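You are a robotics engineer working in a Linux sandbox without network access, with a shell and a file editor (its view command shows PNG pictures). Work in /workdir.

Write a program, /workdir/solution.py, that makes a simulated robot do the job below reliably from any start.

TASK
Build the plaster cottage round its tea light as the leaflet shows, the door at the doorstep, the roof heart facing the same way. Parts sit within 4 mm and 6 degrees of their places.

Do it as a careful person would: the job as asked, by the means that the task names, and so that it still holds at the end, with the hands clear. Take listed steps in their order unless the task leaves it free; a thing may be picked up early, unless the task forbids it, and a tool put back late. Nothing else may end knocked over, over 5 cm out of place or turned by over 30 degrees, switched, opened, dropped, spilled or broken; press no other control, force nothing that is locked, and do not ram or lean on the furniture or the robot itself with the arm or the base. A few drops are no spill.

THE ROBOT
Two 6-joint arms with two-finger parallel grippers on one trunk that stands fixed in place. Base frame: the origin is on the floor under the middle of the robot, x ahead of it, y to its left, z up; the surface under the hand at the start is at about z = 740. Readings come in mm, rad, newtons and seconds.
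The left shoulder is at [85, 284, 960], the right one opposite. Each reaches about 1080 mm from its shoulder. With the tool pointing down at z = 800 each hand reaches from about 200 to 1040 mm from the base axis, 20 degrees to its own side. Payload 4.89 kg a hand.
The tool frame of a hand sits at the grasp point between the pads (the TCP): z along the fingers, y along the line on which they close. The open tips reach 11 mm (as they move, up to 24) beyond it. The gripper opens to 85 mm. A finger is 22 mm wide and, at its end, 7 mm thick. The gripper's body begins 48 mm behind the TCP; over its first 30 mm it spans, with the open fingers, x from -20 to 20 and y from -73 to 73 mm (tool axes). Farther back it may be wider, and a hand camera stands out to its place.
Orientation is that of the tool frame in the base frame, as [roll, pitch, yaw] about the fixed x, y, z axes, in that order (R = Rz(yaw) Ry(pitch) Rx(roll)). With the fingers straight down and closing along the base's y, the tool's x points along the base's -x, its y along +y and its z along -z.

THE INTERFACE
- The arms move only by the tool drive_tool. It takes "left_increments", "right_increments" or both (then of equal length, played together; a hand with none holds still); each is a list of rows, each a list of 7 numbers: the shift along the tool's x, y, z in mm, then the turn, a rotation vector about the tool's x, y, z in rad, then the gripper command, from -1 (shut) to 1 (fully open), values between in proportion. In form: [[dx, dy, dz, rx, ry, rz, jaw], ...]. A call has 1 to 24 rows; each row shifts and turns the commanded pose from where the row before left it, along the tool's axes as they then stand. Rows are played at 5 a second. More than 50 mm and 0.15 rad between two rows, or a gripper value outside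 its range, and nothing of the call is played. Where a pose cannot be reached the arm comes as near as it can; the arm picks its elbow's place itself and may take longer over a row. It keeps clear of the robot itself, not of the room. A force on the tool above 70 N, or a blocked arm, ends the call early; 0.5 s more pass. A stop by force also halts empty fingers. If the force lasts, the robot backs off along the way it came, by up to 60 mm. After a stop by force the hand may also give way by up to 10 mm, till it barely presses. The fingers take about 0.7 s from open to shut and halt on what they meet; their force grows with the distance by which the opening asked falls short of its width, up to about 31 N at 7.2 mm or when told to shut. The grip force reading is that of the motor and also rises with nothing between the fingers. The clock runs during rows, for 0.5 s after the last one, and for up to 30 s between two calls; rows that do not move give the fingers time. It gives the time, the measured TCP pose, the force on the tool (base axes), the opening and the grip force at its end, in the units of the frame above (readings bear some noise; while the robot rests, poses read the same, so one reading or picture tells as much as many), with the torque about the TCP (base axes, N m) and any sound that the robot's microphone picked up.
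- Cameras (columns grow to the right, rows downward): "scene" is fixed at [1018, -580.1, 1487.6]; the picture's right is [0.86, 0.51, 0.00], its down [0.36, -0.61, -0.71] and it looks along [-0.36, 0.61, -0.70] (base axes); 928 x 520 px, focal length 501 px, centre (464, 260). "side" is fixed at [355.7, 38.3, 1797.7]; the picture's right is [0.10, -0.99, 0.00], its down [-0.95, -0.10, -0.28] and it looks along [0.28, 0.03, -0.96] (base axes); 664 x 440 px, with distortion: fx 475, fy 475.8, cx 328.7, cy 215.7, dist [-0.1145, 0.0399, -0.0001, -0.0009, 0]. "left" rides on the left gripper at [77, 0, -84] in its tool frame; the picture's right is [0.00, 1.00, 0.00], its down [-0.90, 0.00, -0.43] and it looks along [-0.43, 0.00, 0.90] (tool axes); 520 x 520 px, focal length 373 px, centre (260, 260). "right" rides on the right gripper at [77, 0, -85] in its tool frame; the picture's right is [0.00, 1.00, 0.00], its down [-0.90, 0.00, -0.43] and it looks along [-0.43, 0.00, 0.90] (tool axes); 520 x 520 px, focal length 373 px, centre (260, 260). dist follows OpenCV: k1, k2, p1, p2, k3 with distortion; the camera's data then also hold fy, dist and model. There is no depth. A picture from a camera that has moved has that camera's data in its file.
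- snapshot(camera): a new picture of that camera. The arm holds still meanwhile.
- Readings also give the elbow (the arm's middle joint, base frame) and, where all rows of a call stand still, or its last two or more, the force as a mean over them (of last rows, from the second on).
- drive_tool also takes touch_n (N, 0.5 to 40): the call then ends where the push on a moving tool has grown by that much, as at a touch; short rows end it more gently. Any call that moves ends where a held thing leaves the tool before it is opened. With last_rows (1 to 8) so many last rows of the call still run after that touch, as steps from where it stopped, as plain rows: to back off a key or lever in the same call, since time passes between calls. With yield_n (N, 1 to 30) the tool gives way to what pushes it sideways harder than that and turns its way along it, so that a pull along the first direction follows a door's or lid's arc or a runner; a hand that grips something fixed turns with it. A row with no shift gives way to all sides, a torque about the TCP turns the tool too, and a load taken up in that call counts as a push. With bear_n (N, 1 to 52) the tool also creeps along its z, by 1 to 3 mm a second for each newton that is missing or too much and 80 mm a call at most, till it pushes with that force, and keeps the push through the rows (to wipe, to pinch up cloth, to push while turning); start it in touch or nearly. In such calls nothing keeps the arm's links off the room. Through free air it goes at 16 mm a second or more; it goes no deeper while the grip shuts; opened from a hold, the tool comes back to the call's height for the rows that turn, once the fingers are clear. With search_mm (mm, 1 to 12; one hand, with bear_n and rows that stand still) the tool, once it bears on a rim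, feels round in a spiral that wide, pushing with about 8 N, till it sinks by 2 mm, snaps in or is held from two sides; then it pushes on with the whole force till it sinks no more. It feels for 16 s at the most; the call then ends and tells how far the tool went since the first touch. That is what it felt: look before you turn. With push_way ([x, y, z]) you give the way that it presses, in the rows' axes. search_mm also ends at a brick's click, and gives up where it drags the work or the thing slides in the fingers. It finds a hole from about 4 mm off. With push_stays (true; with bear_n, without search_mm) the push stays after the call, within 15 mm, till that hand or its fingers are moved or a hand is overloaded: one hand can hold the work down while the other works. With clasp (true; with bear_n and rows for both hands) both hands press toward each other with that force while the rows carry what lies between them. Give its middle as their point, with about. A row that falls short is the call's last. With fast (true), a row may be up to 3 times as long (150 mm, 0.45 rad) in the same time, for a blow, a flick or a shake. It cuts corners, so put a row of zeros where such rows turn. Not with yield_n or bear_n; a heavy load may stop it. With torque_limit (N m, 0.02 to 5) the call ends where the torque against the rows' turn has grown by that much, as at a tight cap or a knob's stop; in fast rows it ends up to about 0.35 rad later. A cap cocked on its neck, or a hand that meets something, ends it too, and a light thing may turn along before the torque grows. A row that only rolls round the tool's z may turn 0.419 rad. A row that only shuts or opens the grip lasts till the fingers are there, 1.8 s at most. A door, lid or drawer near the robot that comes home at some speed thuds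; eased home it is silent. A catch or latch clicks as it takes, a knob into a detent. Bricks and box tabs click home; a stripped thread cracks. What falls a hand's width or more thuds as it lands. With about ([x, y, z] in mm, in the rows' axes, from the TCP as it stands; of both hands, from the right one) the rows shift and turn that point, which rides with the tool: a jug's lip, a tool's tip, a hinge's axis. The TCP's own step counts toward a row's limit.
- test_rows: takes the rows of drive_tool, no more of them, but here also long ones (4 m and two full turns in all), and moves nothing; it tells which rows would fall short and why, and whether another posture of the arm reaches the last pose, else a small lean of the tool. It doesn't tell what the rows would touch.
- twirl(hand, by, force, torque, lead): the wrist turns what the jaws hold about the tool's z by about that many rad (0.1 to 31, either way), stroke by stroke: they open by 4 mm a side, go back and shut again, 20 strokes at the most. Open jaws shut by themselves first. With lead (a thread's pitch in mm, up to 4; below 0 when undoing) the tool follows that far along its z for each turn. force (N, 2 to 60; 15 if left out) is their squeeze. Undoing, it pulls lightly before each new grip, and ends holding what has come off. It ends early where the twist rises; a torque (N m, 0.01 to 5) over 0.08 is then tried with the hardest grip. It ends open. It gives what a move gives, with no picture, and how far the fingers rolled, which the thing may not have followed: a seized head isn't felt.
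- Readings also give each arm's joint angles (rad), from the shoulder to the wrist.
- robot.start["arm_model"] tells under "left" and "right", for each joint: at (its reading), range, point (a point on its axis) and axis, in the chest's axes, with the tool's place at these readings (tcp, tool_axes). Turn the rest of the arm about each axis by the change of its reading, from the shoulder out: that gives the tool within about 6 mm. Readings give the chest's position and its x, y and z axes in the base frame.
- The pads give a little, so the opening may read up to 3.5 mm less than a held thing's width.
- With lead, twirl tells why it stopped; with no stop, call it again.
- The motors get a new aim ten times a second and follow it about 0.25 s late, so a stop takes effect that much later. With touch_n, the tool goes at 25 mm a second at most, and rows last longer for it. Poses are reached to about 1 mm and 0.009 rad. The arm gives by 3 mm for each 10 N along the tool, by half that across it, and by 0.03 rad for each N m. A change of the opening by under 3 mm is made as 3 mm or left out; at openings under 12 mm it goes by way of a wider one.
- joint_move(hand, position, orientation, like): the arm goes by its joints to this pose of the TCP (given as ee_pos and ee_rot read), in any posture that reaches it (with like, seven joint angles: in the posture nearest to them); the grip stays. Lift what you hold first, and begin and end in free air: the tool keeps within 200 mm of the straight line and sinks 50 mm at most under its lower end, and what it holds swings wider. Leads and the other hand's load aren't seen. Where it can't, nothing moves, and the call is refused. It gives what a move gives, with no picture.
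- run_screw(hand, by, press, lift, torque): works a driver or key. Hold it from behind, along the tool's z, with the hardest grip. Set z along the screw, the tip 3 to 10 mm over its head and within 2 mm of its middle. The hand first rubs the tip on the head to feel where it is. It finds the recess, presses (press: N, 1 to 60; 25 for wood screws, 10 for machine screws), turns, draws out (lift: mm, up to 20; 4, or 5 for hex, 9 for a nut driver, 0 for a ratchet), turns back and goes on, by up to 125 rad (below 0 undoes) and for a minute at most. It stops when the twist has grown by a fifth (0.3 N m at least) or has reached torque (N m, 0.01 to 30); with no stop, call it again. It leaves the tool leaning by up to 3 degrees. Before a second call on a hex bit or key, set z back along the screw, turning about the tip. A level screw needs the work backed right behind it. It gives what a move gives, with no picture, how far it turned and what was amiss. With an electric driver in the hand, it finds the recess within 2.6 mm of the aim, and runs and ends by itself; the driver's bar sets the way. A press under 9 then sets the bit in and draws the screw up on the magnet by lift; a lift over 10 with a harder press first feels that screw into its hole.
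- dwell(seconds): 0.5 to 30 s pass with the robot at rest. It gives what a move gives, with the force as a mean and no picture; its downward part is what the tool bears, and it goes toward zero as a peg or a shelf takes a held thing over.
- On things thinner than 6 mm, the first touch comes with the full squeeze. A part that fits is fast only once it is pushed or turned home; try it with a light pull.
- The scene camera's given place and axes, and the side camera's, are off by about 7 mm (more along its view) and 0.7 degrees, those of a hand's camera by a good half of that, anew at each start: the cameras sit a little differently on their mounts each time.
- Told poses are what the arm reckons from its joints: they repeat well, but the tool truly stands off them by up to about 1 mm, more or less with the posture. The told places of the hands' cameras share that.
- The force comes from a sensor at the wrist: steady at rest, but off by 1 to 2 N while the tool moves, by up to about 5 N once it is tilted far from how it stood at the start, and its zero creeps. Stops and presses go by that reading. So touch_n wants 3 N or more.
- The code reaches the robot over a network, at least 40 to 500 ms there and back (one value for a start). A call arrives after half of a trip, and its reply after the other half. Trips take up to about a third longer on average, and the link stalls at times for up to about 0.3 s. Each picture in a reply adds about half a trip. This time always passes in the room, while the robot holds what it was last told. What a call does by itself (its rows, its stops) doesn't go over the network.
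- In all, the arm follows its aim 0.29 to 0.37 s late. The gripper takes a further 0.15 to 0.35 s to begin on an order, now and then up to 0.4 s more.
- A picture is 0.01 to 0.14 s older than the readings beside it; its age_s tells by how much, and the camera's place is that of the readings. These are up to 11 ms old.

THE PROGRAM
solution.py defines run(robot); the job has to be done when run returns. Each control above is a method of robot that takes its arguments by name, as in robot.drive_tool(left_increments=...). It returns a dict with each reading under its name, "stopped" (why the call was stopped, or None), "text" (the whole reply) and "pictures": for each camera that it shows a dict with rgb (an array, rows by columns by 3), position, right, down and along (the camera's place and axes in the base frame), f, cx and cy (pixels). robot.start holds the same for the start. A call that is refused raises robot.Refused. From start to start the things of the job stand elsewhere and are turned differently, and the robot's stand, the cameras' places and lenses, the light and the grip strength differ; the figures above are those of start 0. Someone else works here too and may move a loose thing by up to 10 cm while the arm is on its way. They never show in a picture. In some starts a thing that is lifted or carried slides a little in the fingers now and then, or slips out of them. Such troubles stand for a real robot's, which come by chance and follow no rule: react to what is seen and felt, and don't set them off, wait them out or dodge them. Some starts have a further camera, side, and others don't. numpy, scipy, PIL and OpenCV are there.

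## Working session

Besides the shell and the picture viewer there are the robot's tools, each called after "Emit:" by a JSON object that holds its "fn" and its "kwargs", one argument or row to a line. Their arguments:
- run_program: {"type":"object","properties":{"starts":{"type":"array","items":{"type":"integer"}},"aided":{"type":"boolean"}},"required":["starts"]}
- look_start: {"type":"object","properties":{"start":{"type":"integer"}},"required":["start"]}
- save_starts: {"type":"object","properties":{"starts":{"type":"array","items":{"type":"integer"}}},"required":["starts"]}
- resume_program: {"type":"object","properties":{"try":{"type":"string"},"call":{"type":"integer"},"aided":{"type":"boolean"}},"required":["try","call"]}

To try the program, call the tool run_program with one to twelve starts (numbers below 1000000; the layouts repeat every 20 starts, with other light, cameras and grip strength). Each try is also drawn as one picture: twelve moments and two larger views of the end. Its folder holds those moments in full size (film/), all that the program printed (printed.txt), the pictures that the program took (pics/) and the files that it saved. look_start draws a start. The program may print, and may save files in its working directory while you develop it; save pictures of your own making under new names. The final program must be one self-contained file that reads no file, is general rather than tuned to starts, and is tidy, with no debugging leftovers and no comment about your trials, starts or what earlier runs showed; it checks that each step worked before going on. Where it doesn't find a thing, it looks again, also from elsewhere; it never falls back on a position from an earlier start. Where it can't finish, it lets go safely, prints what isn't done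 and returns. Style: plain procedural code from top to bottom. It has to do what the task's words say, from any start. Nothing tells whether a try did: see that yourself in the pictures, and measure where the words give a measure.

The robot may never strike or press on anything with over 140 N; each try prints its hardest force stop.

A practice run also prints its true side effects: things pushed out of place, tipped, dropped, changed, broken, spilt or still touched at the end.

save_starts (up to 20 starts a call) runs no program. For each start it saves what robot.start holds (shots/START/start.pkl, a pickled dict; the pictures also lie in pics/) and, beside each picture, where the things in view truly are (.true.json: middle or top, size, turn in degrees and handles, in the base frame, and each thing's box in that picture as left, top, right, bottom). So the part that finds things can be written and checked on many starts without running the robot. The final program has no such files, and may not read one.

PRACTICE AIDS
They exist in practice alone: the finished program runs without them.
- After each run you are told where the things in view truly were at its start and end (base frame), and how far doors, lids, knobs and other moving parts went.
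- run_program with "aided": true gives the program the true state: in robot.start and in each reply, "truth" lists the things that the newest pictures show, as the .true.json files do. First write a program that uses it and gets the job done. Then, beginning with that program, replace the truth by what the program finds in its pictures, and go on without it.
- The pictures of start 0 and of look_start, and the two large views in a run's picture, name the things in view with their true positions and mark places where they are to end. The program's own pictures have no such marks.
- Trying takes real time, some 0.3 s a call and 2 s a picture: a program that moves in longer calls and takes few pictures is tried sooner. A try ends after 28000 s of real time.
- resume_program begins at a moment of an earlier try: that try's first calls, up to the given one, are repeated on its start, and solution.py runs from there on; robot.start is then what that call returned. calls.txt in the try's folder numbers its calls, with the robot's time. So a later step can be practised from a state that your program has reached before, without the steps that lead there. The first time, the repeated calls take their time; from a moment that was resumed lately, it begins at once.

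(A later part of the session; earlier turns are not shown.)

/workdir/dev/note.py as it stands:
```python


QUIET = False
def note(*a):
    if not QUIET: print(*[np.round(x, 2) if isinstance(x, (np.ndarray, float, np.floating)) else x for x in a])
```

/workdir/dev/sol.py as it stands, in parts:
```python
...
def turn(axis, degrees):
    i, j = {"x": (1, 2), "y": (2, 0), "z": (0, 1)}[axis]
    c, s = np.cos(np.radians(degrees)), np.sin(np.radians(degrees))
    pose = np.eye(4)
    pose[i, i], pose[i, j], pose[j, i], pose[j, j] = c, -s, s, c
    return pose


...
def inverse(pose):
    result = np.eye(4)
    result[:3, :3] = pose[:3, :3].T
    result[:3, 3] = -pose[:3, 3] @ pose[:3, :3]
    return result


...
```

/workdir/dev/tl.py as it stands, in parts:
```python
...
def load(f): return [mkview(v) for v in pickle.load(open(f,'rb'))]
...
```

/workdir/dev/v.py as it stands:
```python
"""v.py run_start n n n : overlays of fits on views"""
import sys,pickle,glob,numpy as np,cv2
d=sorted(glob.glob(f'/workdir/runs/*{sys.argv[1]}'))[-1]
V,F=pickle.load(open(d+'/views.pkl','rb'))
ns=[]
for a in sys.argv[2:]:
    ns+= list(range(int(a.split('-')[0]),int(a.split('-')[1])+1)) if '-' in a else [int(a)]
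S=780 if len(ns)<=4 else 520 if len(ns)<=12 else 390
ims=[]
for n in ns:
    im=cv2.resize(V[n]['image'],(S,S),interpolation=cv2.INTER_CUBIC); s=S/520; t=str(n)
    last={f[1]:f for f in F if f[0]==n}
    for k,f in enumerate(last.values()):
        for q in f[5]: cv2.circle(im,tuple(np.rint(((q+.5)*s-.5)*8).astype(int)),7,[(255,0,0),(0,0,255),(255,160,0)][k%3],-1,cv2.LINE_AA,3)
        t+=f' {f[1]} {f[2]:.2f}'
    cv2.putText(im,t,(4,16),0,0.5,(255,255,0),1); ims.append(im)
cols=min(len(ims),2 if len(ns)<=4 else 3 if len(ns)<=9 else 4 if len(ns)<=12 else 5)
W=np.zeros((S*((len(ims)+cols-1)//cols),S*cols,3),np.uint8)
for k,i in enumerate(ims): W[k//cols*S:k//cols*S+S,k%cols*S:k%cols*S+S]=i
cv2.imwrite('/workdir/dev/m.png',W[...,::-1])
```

Emit:
{"fn": "run_program", "kwargs": {
  "starts": [7,0,1,3,13,18],
  "aided": true
}}

```text
start 7: the program ran to its end; ended at 244 s after 74 calls; force stops 0; side effects: none; picture: runs/013_start7/film.png
truly, at the start (base frame, mm): cottage base middle [542.0, 93.0, 752.0], turned -90.0 degrees; battery tea light middle [896.0, -160.0, 759.0], turned -161.0 degrees; cottage heart wall middle [636.0, 389.0, 810.0], turned -80.0 degrees; cottage door wall middle [658.0, 259.0, 810.0], turned -80.0 degrees; cottage side wall middle [567.0, 377.0, 780.0], turned -80.0 degrees; cottage side wall middle [589.0, 247.0, 780.0], turned -80.0 degrees; cottage roof slab middle [526.0, -85.0, 754.0], turned 8.0 degrees; cottage roof slab middle [711.0, -49.0, 754.0], turned -8.0 degrees; cottage ridge beam middle [664.0, -213.0, 746.0], turned -101.0 degrees; cottage chimney middle [668.0, 101.0, 756.0], turned 178.0 degrees; cottage roof heart middle [721.0, -146.0, 764.0], turned -22.0 degrees; wall rack middle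 [612.0, 318.0, 749.0], turned -80.0 degrees; cottage leaflet middle [927.0, 132.0, 873.0], turned -88.0 degrees; pink mould half middle [569.0, -367.0, 750.0], turned -87.0 degrees; blue mould half middle [669.0, -367.0, 749.0], turned -87.0 degrees
truly, at the end (base frame, mm): cottage base middle [542.0, 93.0, 752.0], turned -90.0 degrees; battery tea light middle [896.0, -160.0, 759.0], turned -161.0 degrees; cottage heart wall middle [636.0, 389.0, 810.0], turned -80.0 degrees; cottage door wall middle [658.0, 259.0, 810.0], turned -80.0 degrees; cottage side wall middle [567.0, 377.0, 780.0], turned -80.0 degrees; cottage side wall middle [590.0, 247.0, 780.0], turned -80.0 degrees; cottage roof slab middle [526.0, -85.0, 754.0], turned 8.0 degrees; cottage roof slab middle [711.0, -49.0, 754.0], turned -8.0 degrees; cottage ridge beam middle [664.0, -213.0, 746.0], turned -101.0 degrees; cottage chimney middle [668.0, 101.0, 756.0], turned 178.0 degrees; cottage roof heart middle [721.0, -146.0, 764.0], turned -22.0 degrees; wall rack middle [612.0, 318.0, 749.0], turned -80.0 degrees; cottage leaflet middle [927.0, 132.0, 873.0], turned -88.0 degrees; pink mould half middle [569.0, -367.0, 750.0], turned -87.0 degrees
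tip 42 jaw 0 w 10.0 ff 43.0 ok 98 10.0
tip 42 jaw 7.5 w 10.0 ff 24.6 ok 97 10.0

start 0: the program ran to its end; ended at 262 s after 74 calls; force stops 0; side effects: none; picture: runs/013_start0/film.png
truly, at the start (base frame, mm): cottage base middle [834.0, 24.0, 752.0], turned 2.0 degrees; battery tea light middle [884.0, -121.0, 759.0], turned -161.0 degrees; cottage heart wall middle [788.0, 371.0, 810.0], turned -91.0 degrees; cottage door wall middle [787.0, 239.0, 810.0], turned -91.0 degrees; cottage side wall middle [718.0, 372.0, 780.0], turned -91.0 degrees; cottage side wall middle [717.0, 240.0, 780.0], turned -91.0 degrees; cottage roof slab middle [576.0, 33.0, 754.0], turned -171.0 degrees; cottage roof slab middle [634.0, -122.0, 754.0], turned 98.0 degrees; cottage ridge beam middle [707.0, -200.0, 746.0], turned -104.0 degrees; cottage chimney middle [737.0, -273.0, 756.0], turned -17.0 degrees; cottage roof heart middle [994.0, -234.0, 764.0], turned 175.0 degrees; pink mould half middle [669.0, -417.0, 750.0], turned -87.0 degrees; blue mould half middle [769.0, -417.0, 749.0], turned -87.0 degrees; wall rack middle [752.0, 306.0, 749.0], turned -91.0 degrees
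truly, at the end (base frame, mm): cottage base middle [834.0, 24.0, 752.0], turned 2.0 degrees; battery tea light middle [884.0, -121.0, 759.0], turned -161.0 degrees; cottage heart wall middle [788.0, 371.0, 810.0], turned -91.0 degrees; cottage door wall middle [787.0, 239.0, 810.0], turned -91.0 degrees; cottage side wall middle [718.0, 372.0, 780.0], turned -91.0 degrees; cottage side wall middle [717.0, 239.0, 780.0], turned -91.0 degrees; cottage roof slab middle [576.0, 33.0, 754.0], turned -171.0 degrees; cottage roof slab middle [634.0, -122.0, 754.0], turned 98.0 degrees; cottage ridge beam middle [707.0, -200.0, 746.0], turned -104.0 degrees; cottage chimney middle [737.0, -273.0, 756.0], turned -17.0 degrees; cottage roof heart middle [994.0, -234.0, 764.0], turned 175.0 degrees; wall rack middle [752.0, 306.0, 749.0], turned -91.0 degrees; cottage leaflet middle [1032.0, 64.0, 873.0], turned -89.0 degrees
tip 42 jaw 0 w 10.0 ff 31.2 ok 105 10.0
tip 53 jaw 0 w 10.0 ff 30.8 ok 105 10.0

start 1: the program ran to its end; ended at 241 s after 74 calls; force stops 0; side effects: none; picture: runs/013_start1/film.png
truly, at the start (base frame, mm): cottage base middle [706.0, 56.0, 752.0], turned -80.0 degrees; battery tea light middle [844.0, -92.0, 759.0], turned 114.0 degrees; cottage heart wall middle [715.0, 384.0, 810.0], turned -115.0 degrees; cottage door wall middle [659.0, 264.0, 810.0], turned -115.0 degrees; cottage side wall middle [652.0, 413.0, 780.0], turned -115.0 degrees; cottage side wall middle [596.0, 294.0, 780.0], turned -115.0 degrees; cottage roof slab middle [676.0, -71.0, 754.0], turned -92.0 degrees; cottage roof slab middle [528.0, -179.0, 754.0], turned 109.0 degrees; cottage ridge beam middle [692.0, -220.0, 746.0], turned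 -98.0 degrees; cottage chimney middle [556.0, 4.0, 756.0], turned 8.0 degrees; cottage roof heart middle [850.0, -174.0, 764.0], turned -95.0 degrees; wall rack middle [655.0, 339.0, 749.0], turned -115.0 degrees; pink mould half middle [619.0, -417.0, 750.0], turned -87.0 degrees; blue mould half middle [719.0, -417.0, 749.0], turned -87.0 degrees
truly, at the end (base frame, mm): cottage base middle [706.0, 56.0, 752.0], turned -80.0 degrees; battery tea light middle [844.0, -92.0, 759.0], turned 114.0 degrees; cottage heart wall middle [715.0, 383.0, 810.0], turned -115.0 degrees; cottage door wall middle [659.0, 264.0, 810.0], turned -115.0 degrees; cottage side wall middle [653.0, 413.0, 780.0], turned -115.0 degrees; cottage side wall middle [596.0, 294.0, 780.0], turned -115.0 degrees; cottage roof slab middle [676.0, -71.0, 754.0], turned -92.0 degrees; cottage roof slab middle [528.0, -179.0, 754.0], turned 109.0 degrees; cottage ridge beam middle [692.0, -220.0, 746.0], turned -98.0 degrees; cottage chimney middle [556.0, 4.0, 756.0], turned 8.0 degrees; cottage roof heart middle [850.0, -174.0, 764.0], turned -95.0 degrees; wall rack middle [655.0, 339.0, 749.0], turned -115.0 degrees; cottage leaflet middle [926.0, 175.0, 873.0], turned -88.0 degrees; pink mould half middle [619.0, -417.0, 750.0], turned -87.0 degrees
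tip 42 jaw 0 w 9.9 ff 25.0 ok 99 9.9
tip 53 jaw 0 w 9.9 ff 24.9 ok 99 9.9

start 3: the program ran to its end; ended at 231 s after 74 calls; force stops 0; side effects: none; picture: runs/013_start3/film.png
truly, at the start (base frame, mm): cottage base middle [659.0, 43.0, 752.0], turned -86.0 degrees; battery tea light middle [797.0, 47.0, 759.0], turned -176.0 degrees; cottage heart wall middle [675.0, 390.0, 810.0], turned -106.0 degrees; cottage door wall middle [639.0, 263.0, 810.0], turned -106.0 degrees; cottage side wall middle [607.0, 408.0, 780.0], turned -106.0 degrees; cottage side wall middle [572.0, 281.0, 780.0], turned -106.0 degrees; cottage roof slab middle [596.0, -81.0, 754.0], turned -96.0 degrees; cottage roof slab middle [665.0, -212.0, 754.0], turned 96.0 degrees; cottage ridge beam middle [789.0, -138.0, 746.0], turned -29.0 degrees; cottage chimney middle [487.0, -244.0, 756.0], turned 111.0 degrees; cottage roof heart middle [799.0, -294.0, 764.0], turned -36.0 degrees; wall rack middle [623.0, 336.0, 749.0], turned -106.0 degrees; pink mould half middle [619.0, -417.0, 750.0], turned -87.0 degrees; blue mould half middle [719.0, -417.0, 749.0], turned -87.0 degrees
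truly, at the end (base frame, mm): cottage base middle [659.0, 43.0, 752.0], turned -86.0 degrees; battery tea light middle [797.0, 47.0, 759.0], turned -176.0 degrees; cottage heart wall middle [675.0, 390.0, 810.0], turned -106.0 degrees; cottage door wall middle [639.0, 263.0, 810.0], turned -106.0 degrees; cottage side wall middle [607.0, 409.0, 780.0], turned -106.0 degrees; cottage side wall middle [571.0, 280.0, 780.0], turned -106.0 degrees; cottage roof slab middle [596.0, -81.0, 754.0], turned -96.0 degrees; cottage roof slab middle [665.0, -212.0, 754.0], turned 96.0 degrees; cottage ridge beam middle [789.0, -138.0, 746.0], turned -29.0 degrees; cottage chimney middle [487.0, -244.0, 756.0], turned 111.0 degrees; cottage roof heart middle [799.0, -294.0, 764.0], turned -36.0 degrees; wall rack middle [623.0, 336.0, 749.0], turned -106.0 degrees; pink mould half middle [619.0, -417.0, 750.0], turned -87.0 degrees
tip 42 jaw 0 w 10.1 ff 22.7 ok 95 10.1
tip 42 jaw 7.5 w 10.1 ff 17.9 ok 95 10.1

start 13: the program ran to its end; ended at 245 s after 74 calls; force stops 0; side effects: none; picture: runs/013_start13/film.png
truly, at the start (base frame, mm): cottage base middle [657.0, 82.0, 752.0], turned -102.0 degrees; battery tea light middle [915.0, -29.0, 759.0], turned 53.0 degrees; cottage heart wall middle [751.0, 402.0, 810.0], turned -91.0 degrees; cottage door wall middle [750.0, 270.0, 810.0], turned -91.0 degrees; cottage side wall middle [681.0, 403.0, 780.0], turned -91.0 degrees; cottage side wall middle [680.0, 271.0, 780.0], turned -91.0 degrees; cottage roof slab middle [585.0, -109.0, 754.0], turned -15.0 degrees; cottage roof slab middle [827.0, 58.0, 754.0], turned -168.0 degrees; cottage ridge beam middle [687.0, -219.0, 746.0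], turned -18.0 degrees; cottage chimney middle [751.0, -163.0, 756.0], turned -126.0 degrees; cottage roof heart middle [840.0, -201.0, 764.0], turned -11.0 degrees; wall rack middle [715.0, 336.0, 749.0], turned -91.0 degrees
truly, at the end (base frame, mm): cottage base middle [657.0, 82.0, 752.0], turned -102.0 degrees; battery tea light middle [915.0, -29.0, 759.0], turned 53.0 degrees; cottage heart wall middle [751.0, 402.0, 810.0], turned -91.0 degrees; cottage door wall middle [750.0, 270.0, 810.0], turned -91.0 degrees; cottage side wall middle [681.0, 403.0, 780.0], turned -91.0 degrees; cottage side wall middle [679.0, 271.0, 780.0], turned -91.0 degrees; cottage roof slab middle [585.0, -109.0, 754.0], turned -15.0 degrees; cottage roof slab middle [827.0, 58.0, 754.0], turned -168.0 degrees; cottage ridge beam middle [687.0, -219.0, 746.0], turned -18.0 degrees; cottage chimney middle [751.0, -163.0, 756.0], turned -126.0 degrees; cottage roof heart middle [840.0, -201.0, 764.0], turned -11.0 degrees; wall rack middle [715.0, 336.0, 749.0], turned -91.0 degrees
tip 42 jaw 0 w 9.9 ff 27.0 ok 97 9.9
tip 42 jaw 7.5 w 9.9 ff 17.6 ok 100 9.9

start 18: the program ran to its end; ended at 243 s after 74 calls; force stops 0; side effects: none; picture: runs/013_start18/film.png
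truly, at the start (base frame, mm): cottage base middle [602.0, 51.0, 752.0], turned -89.0 degrees; battery tea light middle [727.0, -16.0, 759.0], turned -7.0 degrees; cottage heart wall middle [674.0, 362.0, 810.0], turned -74.0 degrees; cottage door wall middle [710.0, 235.0, 810.0], turned -74.0 degrees; cottage side wall middle [606.0, 343.0, 780.0], turned -74.0 degrees; cottage side wall middle [642.0, 216.0, 780.0], turned -74.0 degrees; cottage roof slab middle [599.0, -67.0, 754.0], turned 96.0 degrees; cottage roof slab middle [584.0, -192.0, 754.0], turned 94.0 degrees; cottage ridge beam middle [591.0, -281.0, 746.0], turned 70.0 degrees; cottage chimney middle [750.0, -79.0, 756.0], turned -153.0 degrees; cottage roof heart middle [872.0, -115.0, 764.0], turned 71.0 degrees; wall rack middle [658.0, 289.0, 749.0], turned -74.0 degrees; pink mould half middle [569.0, -417.0, 750.0], turned -87.0 degrees; blue mould half middle [669.0, -417.0, 749.0], turned -87.0 degrees; cottage leaflet middle [900.0, 185.0, 873.0], turned -84.0 degrees
truly, at the end (base frame, mm): cottage base middle [602.0, 51.0, 752.0], turned -89.0 degrees; battery tea light middle [727.0, -16.0, 759.0], turned -7.0 degrees; cottage heart wall middle [674.0, 362.0, 810.0], turned -74.0 degrees; cottage door wall middle [709.0, 235.0, 810.0], turned -74.0 degrees; cottage side wall middle [606.0, 344.0, 780.0], turned -74.0 degrees; cottage side wall middle [642.0, 218.0, 780.0], turned -74.0 degrees; cottage roof slab middle [599.0, -67.0, 754.0], turned 96.0 degrees; cottage roof slab middle [584.0, -192.0, 754.0], turned 94.0 degrees; cottage ridge beam middle [591.0, -281.0, 746.0], turned 70.0 degrees; cottage chimney middle [750.0, -79.0, 756.0], turned -153.0 degrees; cottage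 roof heart middle [872.0, -115.0, 764.0], turned 71.0 degrees; wall rack middle [658.0, 289.0, 749.0], turned -74.0 degrees; cottage leaflet middle [900.0, 185.0, 873.0], turned -84.0 degrees; pink mould half middle [569.0, -417.0, 750.0], turned -87.0 degrees
tip 42 jaw 0 w 9.9 ff 29.5 ok 99 9.9
tip 53 jaw 0 w 9.9 ff 29.8 ok 100 9.9
```

```bash
cd /workdir; for r in 010 011 012; do tail -n +231 runs/${r}_start7/calls.txt | head -5; echo; done; cat > dev/e6.py <<'EOF'

def run(robot):
    r=robot.drive_tool(left_increments=[[0,0,-45,0,0,0,-1]]*2)
    for k in range(8):
        print(r["time"],r["left_ee_pos"],r["left_force"],r["left_gripper_width"],r["left_finger_force"],"CRASH" if "heard" in r["text"] else "")
        robot.snapshot(camera="left")
        if "heard" in r["text"]: break
        r=robot.dwell(seconds=0.5 if k<3 else 8)
EOF
cat src/[0-9]*.py dev/note.py dev/e6.py > solution.py
```

```text
231 433.6 s drive_tool
232 435.1 s drive_tool
233 435.4 s snapshot

231 433.6 s drive_tool
232 433.9 s snapshot
233 435.3 s dwell
234 436.5 s dwell
235 437.8 s dwell

231 433.6 s drive_tool
232 435.5 s drive_tool
233 435.8 s snapshot
```

Emit:
{"fn": "resume_program", "kwargs": {
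  "try": "008_start7",
  "call": 229
}}

```text
start 7: the program ran to its end; ended at 484 s after 17 calls; force stops 0; side effects: ct side1 broken; bit~0/0 is still touched; picture: runs/014_start7/film.png
truly, at the start (base frame, mm): cottage base middle [542.0, 93.0, 752.0], turned -90.0 degrees; battery tea light middle [896.0, -160.0, 759.0], turned -161.0 degrees; cottage heart wall middle [636.0, 389.0, 810.0], turned -80.0 degrees; cottage door wall middle [658.0, 259.0, 810.0], turned -80.0 degrees; cottage side wall middle [567.0, 377.0, 780.0], turned -80.0 degrees; cottage side wall middle [589.0, 247.0, 780.0], turned -80.0 degrees; cottage roof slab middle [526.0, -85.0, 754.0], turned 8.0 degrees; cottage roof slab middle [711.0, -49.0, 754.0], turned -8.0 degrees; cottage ridge beam middle [664.0, -213.0, 746.0], turned -101.0 degrees; cottage chimney middle [668.0, 101.0, 756.0], turned 178.0 degrees; cottage roof heart middle [721.0, -146.0, 764.0], turned -22.0 degrees; wall rack middle [612.0, 318.0, 749.0], turned -80.0 degrees; cottage leaflet middle [927.0, 132.0, 873.0], turned -88.0 degrees; pink mould half middle [569.0, -367.0, 750.0], turned -87.0 degrees; blue mould half middle [669.0, -367.0, 749.0], turned -87.0 degrees
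truly, at the end (base frame, mm): cottage base middle [542.0, 93.0, 752.0], turned -90.0 degrees; battery tea light middle [541.0, 93.0, 771.0], turned -146.0 degrees; cottage heart wall middle [587.0, 93.0, 814.0], turned 89.0 degrees; cottage door wall middle [497.0, 93.0, 814.0], turned -90.0 degrees; cottage side wall middle [567.0, 377.0, 780.0], turned -80.0 degrees; cottage side wall middle [-7850.0, 4450.0, -59968.0], turned -1.0 degrees; cottage roof slab middle [526.0, -85.0, 754.0], turned 8.0 degrees; cottage roof slab middle [711.0, -49.0, 754.0], turned -8.0 degrees; cottage ridge beam middle [664.0, -213.0, 746.0], turned -101.0 degrees; cottage chimney middle [668.0, 101.0, 756.0], turned 178.0 degrees; cottage roof heart middle [721.0, -146.0, 764.0], turned -22.0 degrees; wall rack middle [612.0, 318.0, 749.0], turned -80.0 degrees; cottage leaflet middle [927.0, 132.0, 873.0], turned -88.0 degrees; pink mould half middle [569.0, -367.0, 750.0], turned -87.0 degrees
433.2 [539.6, 54.7, 922.2] [-0.4, -0.2, -0.5] 10.0 42.3 
434.8 [539.6, 54.7, 922.2] [-0.4, -0.7, -0.7] 10.0 43.0 
436.5 [539.6, 54.7, 922.3] [-0.1, -0.8, -0.4] 11.2 42.7 
438.1 [539.6, 54.7, 922.4] [-0.2, -0.6, -0.3] 11.2 42.8 
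447.3 [539.6, 54.7, 922.4] [-0.3, -0.8, -0.5] 11.2 42.8 
456.5 [539.6, 54.7, 922.4] [0.0, -0.8, -0.4] 11.2 43.4 
465.7 [539.6, 54.7, 922.4] [-0.4, -0.9, -0.3] 11.2 42.8 
474.9 [539.6, 54.7, 922.4] [-0.1, -0.7, -0.1] 11.2 42.8
```

```bash
cd /workdir && cat > dev/e6.py <<'EOF'

def run(robot):
    j=7/42.5-1
    r=robot.drive_tool(left_increments=[[0,0,-45,0,0,0,j]]*2)
    for k in range(12):
        print(r["time"],r["left_ee_pos"],r["left_gripper_width"],r["left_finger_force"],"CRASH" if "heard" in r["text"] else "")
        if "heard" in r["text"]: break
        if k in (0,3,7): robot.snapshot(camera="left")
        r=robot.dwell(seconds=0.5 if k<3 else 8)
        if k==7: r=robot.drive_tool(left_increments=[[0,0,0,0,0,0,-1]]*2)
EOF
cat src/[0-9]*.py dev/note.py dev/e6.py > solution.py
```

```text
(no output)
```

Emit:
{"fn": "resume_program", "kwargs": {
  "try": "008_start7",
  "call": 229
}}

```text
start 7: the program ran to its end; ended at 484 s after 13 calls; force stops 0; side effects: ct side1 broken; bit~0/0 is still touched; picture: runs/015_start7/film.png
truly, at the start (base frame, mm): cottage base middle [542.0, 93.0, 752.0], turned -90.0 degrees; battery tea light middle [896.0, -160.0, 759.0], turned -161.0 degrees; cottage heart wall middle [636.0, 389.0, 810.0], turned -80.0 degrees; cottage door wall middle [658.0, 259.0, 810.0], turned -80.0 degrees; cottage side wall middle [567.0, 377.0, 780.0], turned -80.0 degrees; cottage side wall middle [589.0, 247.0, 780.0], turned -80.0 degrees; cottage roof slab middle [526.0, -85.0, 754.0], turned 8.0 degrees; cottage roof slab middle [711.0, -49.0, 754.0], turned -8.0 degrees; cottage ridge beam middle [664.0, -213.0, 746.0], turned -101.0 degrees; cottage chimney middle [668.0, 101.0, 756.0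], turned 178.0 degrees; cottage roof heart middle [721.0, -146.0, 764.0], turned -22.0 degrees; wall rack middle [612.0, 318.0, 749.0], turned -80.0 degrees; cottage leaflet middle [927.0, 132.0, 873.0], turned -88.0 degrees; pink mould half middle [569.0, -367.0, 750.0], turned -87.0 degrees; blue mould half middle [669.0, -367.0, 749.0], turned -87.0 degrees
truly, at the end (base frame, mm): cottage base middle [542.0, 93.0, 752.0], turned -90.0 degrees; battery tea light middle [541.0, 93.0, 771.0], turned -146.0 degrees; cottage heart wall middle [587.0, 93.0, 814.0], turned 89.0 degrees; cottage door wall middle [497.0, 93.0, 814.0], turned -90.0 degrees; cottage side wall middle [567.0, 377.0, 780.0], turned -80.0 degrees; cottage side wall middle [-7850.0, 4450.0, -59968.0], turned -1.0 degrees; cottage roof slab middle [526.0, -85.0, 754.0], turned 8.0 degrees; cottage roof slab middle [711.0, -49.0, 754.0], turned -8.0 degrees; cottage ridge beam middle [664.0, -213.0, 746.0], turned -101.0 degrees; cottage chimney middle [668.0, 101.0, 756.0], turned 178.0 degrees; cottage roof heart middle [721.0, -146.0, 764.0], turned -22.0 degrees; wall rack middle [612.0, 318.0, 749.0], turned -80.0 degrees; cottage leaflet middle [927.0, 132.0, 873.0], turned -88.0 degrees; pink mould half middle [569.0, -367.0, 750.0], turned -87.0 degrees
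433.8 [539.6, 54.7, 922.2] 10.0 22.0 
435.5 [539.6, 54.7, 922.2] 10.0 22.7 
436.7 [539.6, 54.7, 922.2] 10.0 23.0 
438.0 [539.6, 54.7, 922.2] 10.0 22.6 
447.1 [539.6, 54.7, 922.2] 10.0 22.8 
455.9 [539.6, 54.7, 922.2] 10.0 22.8 
464.7 [539.6, 54.7, 922.2] 10.0 22.2 
473.5 [539.6, 54.7, 922.2] 10.0 22.4 
484.3 [539.6, 54.7, 922.2] 11.2 42.7 CRASH
```

```bash
cd /workdir && cat > dev/h1.py <<'EOF'
from tl import *
V,F=pickle.load(open(sorted(glob.glob(f'/workdir/runs/*{sys.argv[1]}'))[-1]+'/views.pkl','rb'))
for f in F:
    v=V[f[0]]
    if f[1] in sys.argv[2:]:
        T=inverse(v['tool'])@f[4]
        up=f[4][:3,2]
        e=Rotation.from_matrix((T@turn('x',180))[:3,:3]).as_euler('zyx',degrees=True)
        print(f[0],f[1],round(f[2],2),'in tool',T[:3,3],'rz ry rx',e,'world up',np.degrees(up[:2]),'z',f[4][2,3].round(2), v['width'])
EOF
python3 dev/h1.py 008_start7 "door wall" "heart wall" "side wall" light | cut -c1-170; python3 dev/v.py 008_start7 23 24 25 31
```

```text
16 light 0.98 in tool [ 16.34   1.19 101.29] rz ry rx [-179.94    9.19   -0.08] world up [0. 0.] z 740.0 85.0
17 light 0.81 in tool [ 1.09  1.41 33.35] rz ry rx [179.95   7.64   0.11] world up [-1.13 -0.49] z 739.37 38.0
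18 light 0.93 in tool [ 1.81  1.63 32.7 ] rz ry rx [179.88  10.43   0.29] world up [2.33 1.47] z 778.29 38.0
19 light 0.97 in tool [ 1.89  1.61 32.59] rz ry rx [179.83  10.59   0.38] world up [-0.    0.34] z 765.05 38.0
20 light 0.94 in tool [ 15.81   0.99 101.24] rz ry rx [-59.96  11.02   0.38] world up [0. 0.] z 752.61 85.0
21 door wall 0.98 in tool [  1.65   1.19 156.06] rz ry rx [-0.11  0.12  0.09] world up [0. 0.] z 748.0 85.0
22 door wall 0.98 in tool [-0.27  0.22 86.06] rz ry rx [ 0.22 -0.3  -0.19] world up [-0.2 -0.1] z 748.64 10.0
23 door wall 0.95 in tool [-0.35  0.49 86.23] rz ry rx [-0.04 -0.37 -0.32] world up [-0.25  0.3 ] z 777.46 10.0
24 door wall 0.94 in tool [ 0.25  0.53 86.11] rz ry rx [ 0.02  0.01 -0.33] world up [ 0.  -0.4] z 763.17 10.0
25 door wall 0.96 in tool [ 0.5   0.64 86.74] rz ry rx [-0.03  0.28 -0.32] world up [-0.08 -0.18] z 763.79 10.0
26 door wall 0.97 in tool [ 0.85  0.65 86.86] rz ry rx [-0.1   0.58 -0.29] world up [-0.05 -0.5 ] z 763.55 10.0
27 door wall 0.91 in tool [-0.81  0.47 86.59] rz ry rx [ 0.12 -0.62 -0.22] world up [-0.08  1.19] z 763.91 10.0
28 door wall 0.97 in tool [-0.71  0.48 86.48] rz ry rx [ 0.04 -0.55 -0.2 ] world up [-0.12 -0.29] z 763.68 10.0
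29 door wall 0.96 in tool [ -1.2   0.9 157. ] rz ry rx [-179.94   -0.39   -0.01] world up [0. 0.] z 751.66 85.0
30 heart wall 0.98 in tool [  1.23   0.28 157.61] rz ry rx [ 0.09  0.08 -0.15] world up [0. 0.] z 748.0 85.0
31 heart wall 0.84 in tool [-1.39  0.92 88.96] rz ry rx [-0.02 -1.51 -0.27] world up [ 0.25 -1.58] z 746.28 10.0
32 heart wall 0.92 in tool [ 0.59  0.64 90.1 ] rz ry rx [-0.49 -0.32 -0.18] world up [-0.03 -1.1 ] z 777.65 10.0
33 heart wall 0.95 in tool [ 0.58  0.87 90.1 ] rz ry rx [-0.41 -0.34 -0.3 ] world up [-0.36 -0.09] z 763.72 10.0
34 heart wall 0.96 in tool [ 0.58  0.85 90.1 ] rz ry rx [-0.4  -0.33 -0.28] world up [-0.21  0.04] z 764.0 10.0
35 heart wall 0.95 in tool [ 0.6   0.8  90.09] rz ry rx [-0.39 -0.32 -0.26] world up [-0.19  0.02] z 763.7 10.0
36 heart wall 0.95 in tool [ 0.59  0.81 90.1 ] rz ry rx [-0.4  -0.32 -0.26] world up [-0.17  0.03] z 763.9 10.0
37 heart wall 0.95 in tool [ 0.59  0.77 90.11] rz ry rx [-0.35 -0.32 -0.23] world up [-0.08  0.08] z 763.37 10.0
38 heart wall 0.94 in tool [ 0.58  0.75 90.12] rz ry rx [-0.36 -0.33 -0.23] world up [-0.07  0.09] z 763.86 10.0
39 heart wall 0.95 in tool [ 0.6   0.79 90.08] rz ry rx [-0.43 -0.33 -0.25] world up [-0.44  0.21] z 764.05 10.0
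40 heart wall 0.95 in tool [ 0.58  0.81 90.12] rz ry rx [-0.37 -0.33 -0.26] world up [-0.44  0.21] z 764.01 10.0
41 heart wall 0.94 in tool [ 0.58  0.85 90.12] rz ry rx [-0.42 -0.33 -0.28] world up [-0.36  0.13] z 764.1 10.0
42 heart wall 0.94 in tool [ 0.6   0.83 90.1 ] rz ry rx [-0.42 -0.32 -0.27] world up [0.14 0.24] z 763.99 10.0
43 heart wall 0.95 in tool [  0.97  -0.1  160.6 ] rz ry rx [-179.87   -0.23    0.21] world up [0. 0.] z 751.8 84.8
44 side wall 1.0 in tool [  0.23   1.14 137.34] rz ry rx [ 0.15 -0.04 -0.02] world up [0. 0.] z 748.0 84.8
45 side wall 1.0 in tool [ 0.27  0.53 67.55] rz ry rx [ 0.27 -0.12 -0.55] world up [-0.84 -0.14] z 748.4 10.0
46 side wall 0.99 in tool [ 0.25  0.55 67.6 ] rz ry rx [-0.09  0.2  -0.54] world up [0.05 0.03] z 842.71 10.0
47 side wall 0.99 in tool [ 0.26  0.57 67.6 ] rz ry rx [-0.14  0.19 -0.53] world up [0.09 0.01] z 829.44 10.0
48 side wall 0.95 in tool [-0.75  0.69 67.96] rz ry rx [ 0.07 -0.93 -0.49] world up [-1.47 -0.07] z 763.58 10.0
49 side wall 0.54 in tool [ -2.37   5.28 133.88] rz ry rx [-179.95   -1.     -0.76] world up [0. 0.] z 752.31 85.0
50 side wall 0.5 in tool [ -0.49   5.11 145.14] rz ry rx [-1.53 -1.34 -0.89] world up [1.35 0.69] z 755.95 85.0
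51 side wall 0.5 in tool [  5.79  -6.4  143.5 ] rz ry rx [147.63  13.88   8.83] world up [1.35 0.69] z 755.95 85.0
52 side wall 0.5 in tool [  0.17   8.98 142.96] rz ry rx [-62.47  -7.68 -14.69] world up [1.35 0.69] z 755.95 85.0
68 side wall 1.0 in tool [ -0.03  -0.71 136.84] rz ry rx [ 0.05 -0.19  0.17] world up [0. 0.] z 748.0 85.0
69 side wall 0.95 in tool [ 0.5  -0.69 67.87] rz ry rx [ 0.5  -0.9   0.87] world up [-0.24 -1.07] z 747.47 10.0
70 side wall 0.97 in tool [ 1.98 -0.37 67.2 ] rz ry rx [0.12 0.46 0.54] world up [ 1.31 -0.3 ] z 842.7 10.0
71 side wall 0.94 in tool [ 1.91 -0.17 67.3 ] rz ry rx [-0.03  0.47  0.36] world up [ 0.05 -0.46] z 828.97 10.0
72 side wall 0.96 in tool [ 1.21  0.11 68.  ] rz ry rx [0.04 0.33 0.15] world up [-0.47 -0.09] z 788.37 10.0
73 side wall 0.95 in tool [ 1.18  0.54 68.63] rz ry rx [ 0.36  0.56 -0.27] world up [ 0.14 -1.  ] z 773.64 10.0
74 side wall 0.95 in tool [ 0.92  0.84 69.39] rz ry rx [ 0.36  1.56 -0.48] world up [ 0.98 -0.35] z 772.89 10.0
75 side wall 0.91 in tool [ 1.63  0.74 69.29] rz ry rx [ 0.32  1.81 -0.4 ] world up [ 0.76 -0.24] z 772.82 10.0
```

View /workdir/dev/m.png

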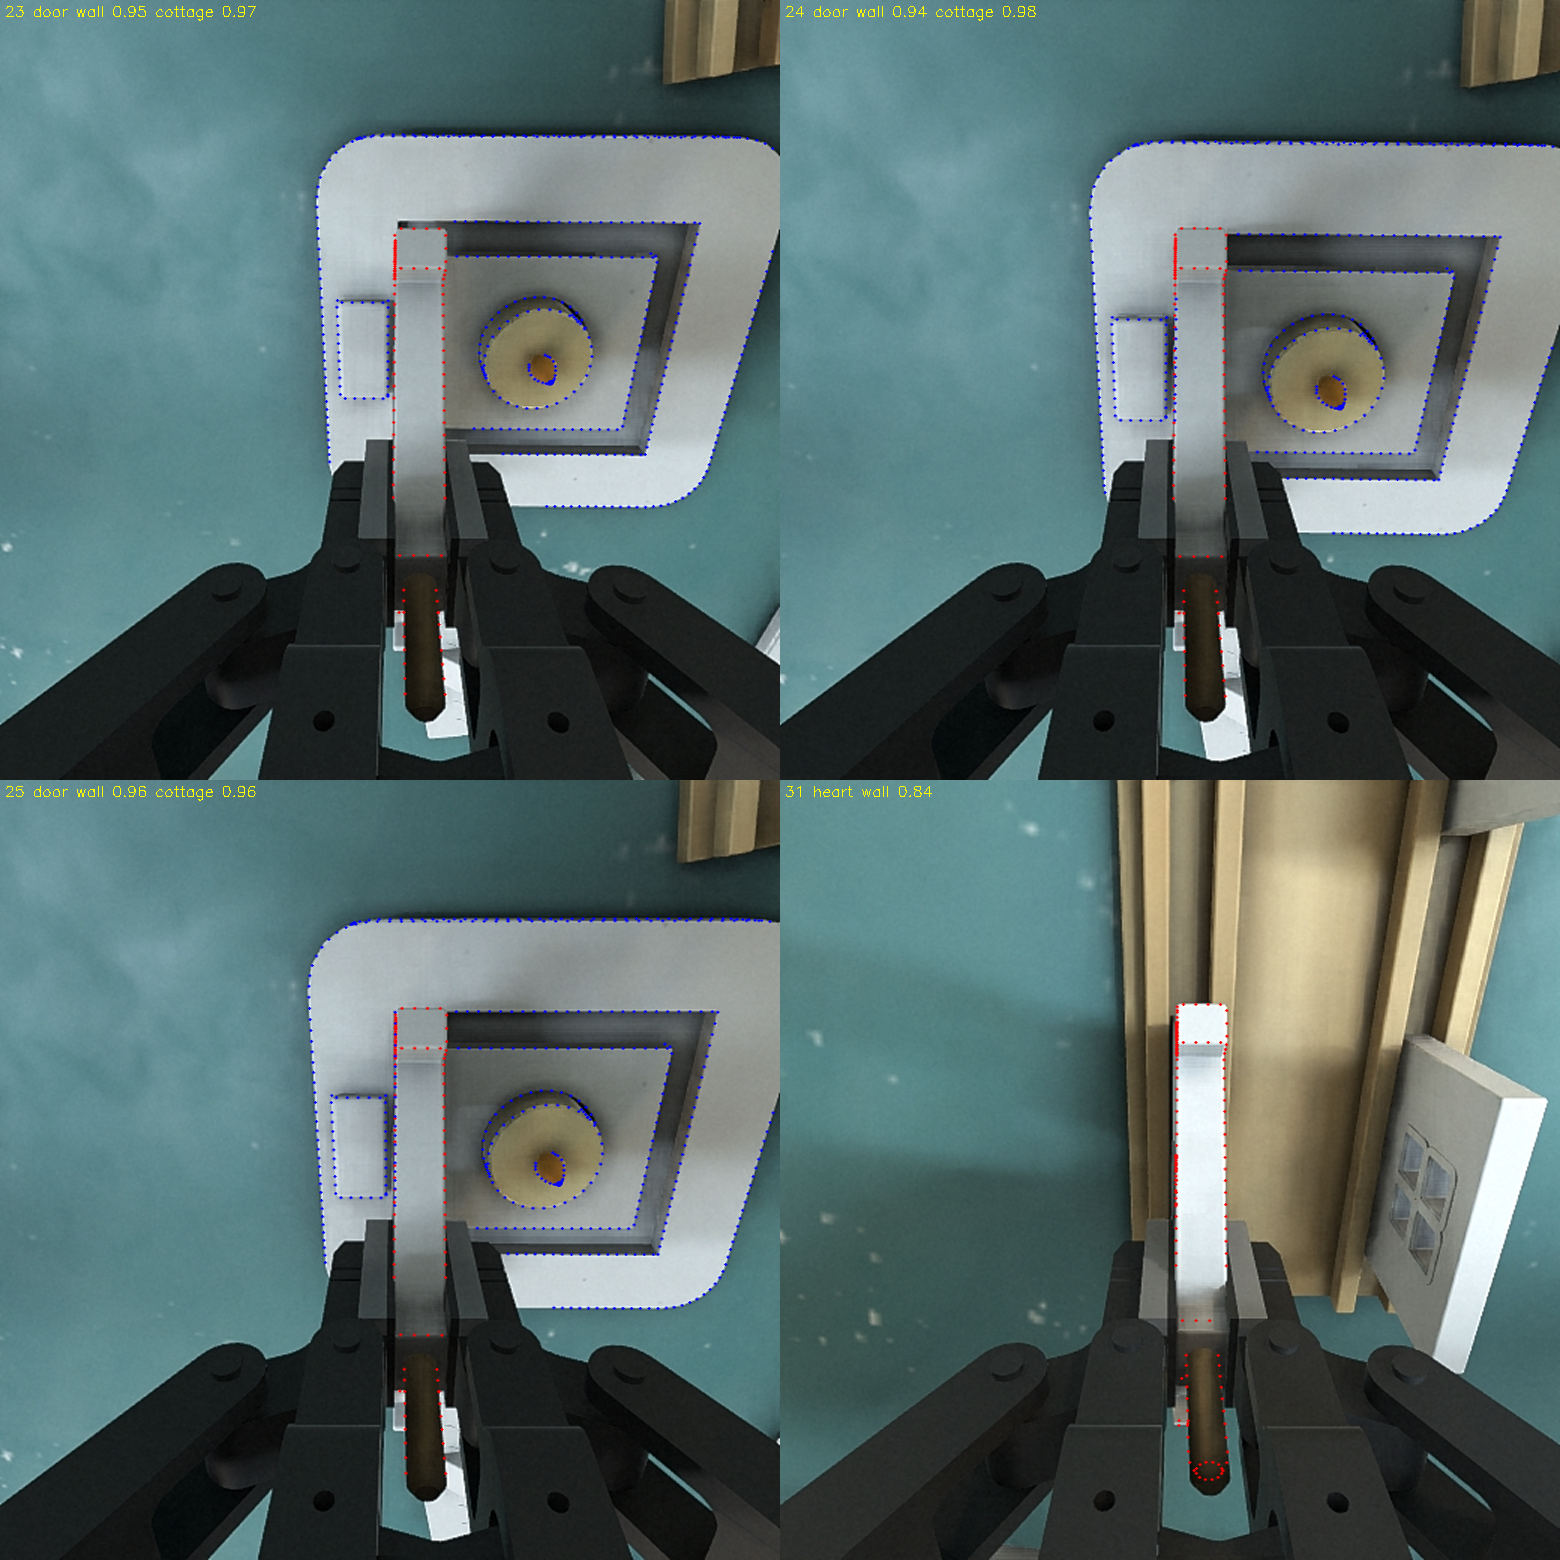

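```bash
cd /workdir; ls; ls dev src; wc -l src/*.py; cat dev/mk.sh dev/build.sh dev/wrap.py dev/note.py
```

```text
dev
pics
runs
shots
solution.py
src
start0
dev:
ba.py
build.sh
cal3.pkl
cams.py
e1.py
e2.py
e3.py
e4.py
e5.py
e6.py
e7.py
f1.py
f2.py
f3.py
f4.py
f5.py
found0.pkl
found1.pkl
found10.pkl
found11.pkl
found12.pkl
found13.pkl
found14.pkl
found15.pkl
found16.pkl
found17.pkl
found18.pkl
found19.pkl
found2.pkl
found3.pkl
found4.pkl
found5.pkl
found6.pkl
found7.pkl
found8.pkl
found9.pkl
h1.py
lib0.py
m.png
m2.png
m3.png
mk.sh
mont.py
mv.py
mvc.py
note.py
p1.py
r1.py
r2.py
r5.py
r6.py
r7.py
rect.py
scenes0.png
scenes12.png
scenes16.png
scenes4.png
scenes8.png
sol.py
summ.py
t1.py
t2.py
t3.py
tl.py
v.py
wrap.py

src:
1_geometry.py
2_vision.py
3_arm.py
4_find.py
5_survey.py
6_plan.py
7_handle.py
  251 src/1_geometry.py
  119 src/2_vision.py
  194 src/3_arm.py
  141 src/4_find.py
   74 src/5_survey.py
   97 src/6_plan.py
  191 src/7_handle.py
 1067 total
#!/bin/sh
cd /workdir; sh dev/build.sh; cat src/[0-9]*.py dev/wrap.py > solution.py; python3 -c "import ast;ast.parse(open('/workdir/solution.py').read())"
#!/bin/sh
cd /workdir; cat src/[0-9]*.py dev/note.py > ${1:-dev/sol.py}


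import pickle, traceback, os
LOG = open("log.txt", "w")
VIEWS = []
FITS = []
def note(*a):
    print(*[np.round(x, 2) if isinstance(x, (np.ndarray, float, np.floating)) else x for x in a], file=LOG, flush=True)
np.set_printoptions(suppress=True, linewidth=200)
_take_view, _fit, _run = take_view, fit, run
def take_view(hand):
    v = _take_view(hand); v["n"] = len(VIEWS); v["time"] = STATE["reading"]["time"]
    VIEWS.append({**v, "image": v["image"].astype(np.uint8), "mount": MOUNT[hand].copy(),
                  "things": [(t["kind"], t["pose"].copy(), t.get("step", {}).get("name")) for t in THINGS],
                  "held": {h: (HELD[h]["thing"]["kind"], HELD[h]["pose"].copy()) for h in HELD}})
    note("  view", v["n"], hand, v["time"])
    return v
def fit(shape, pose, sigma, views, others=(), frame=None, wide=True):
    r = _fit(shape, pose, sigma, views, others, frame, wide)
    if 0 < len(views) <= 4:
        for v in views:
            idx, w = visible_edges(shape, r[0], v, others)
            FITS.append((v["n"], next((k for k in SHAPES if SHAPES[k] is shape), "cottage"), r[1], pose, r[0],
                         project(v, apply(inverse(camera_pose(v)) @ r[0], shape["points"][idx])).astype(np.float32)))
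    return r
def run(robot):
    try:
        _run(robot)
    except Exception:
        note(traceback.format_exc()); print("CRASH", traceback.format_exc()[-300:])
    note("end", STATE["reading"]["time"])
    pickle.dump((VIEWS, FITS), open("views.pkl", "wb"))


QUIET = False
def note(*a):
    if not QUIET: print(*[np.round(x, 2) if isinstance(x, (np.ndarray, float, np.floating)) else x for x in a])
```

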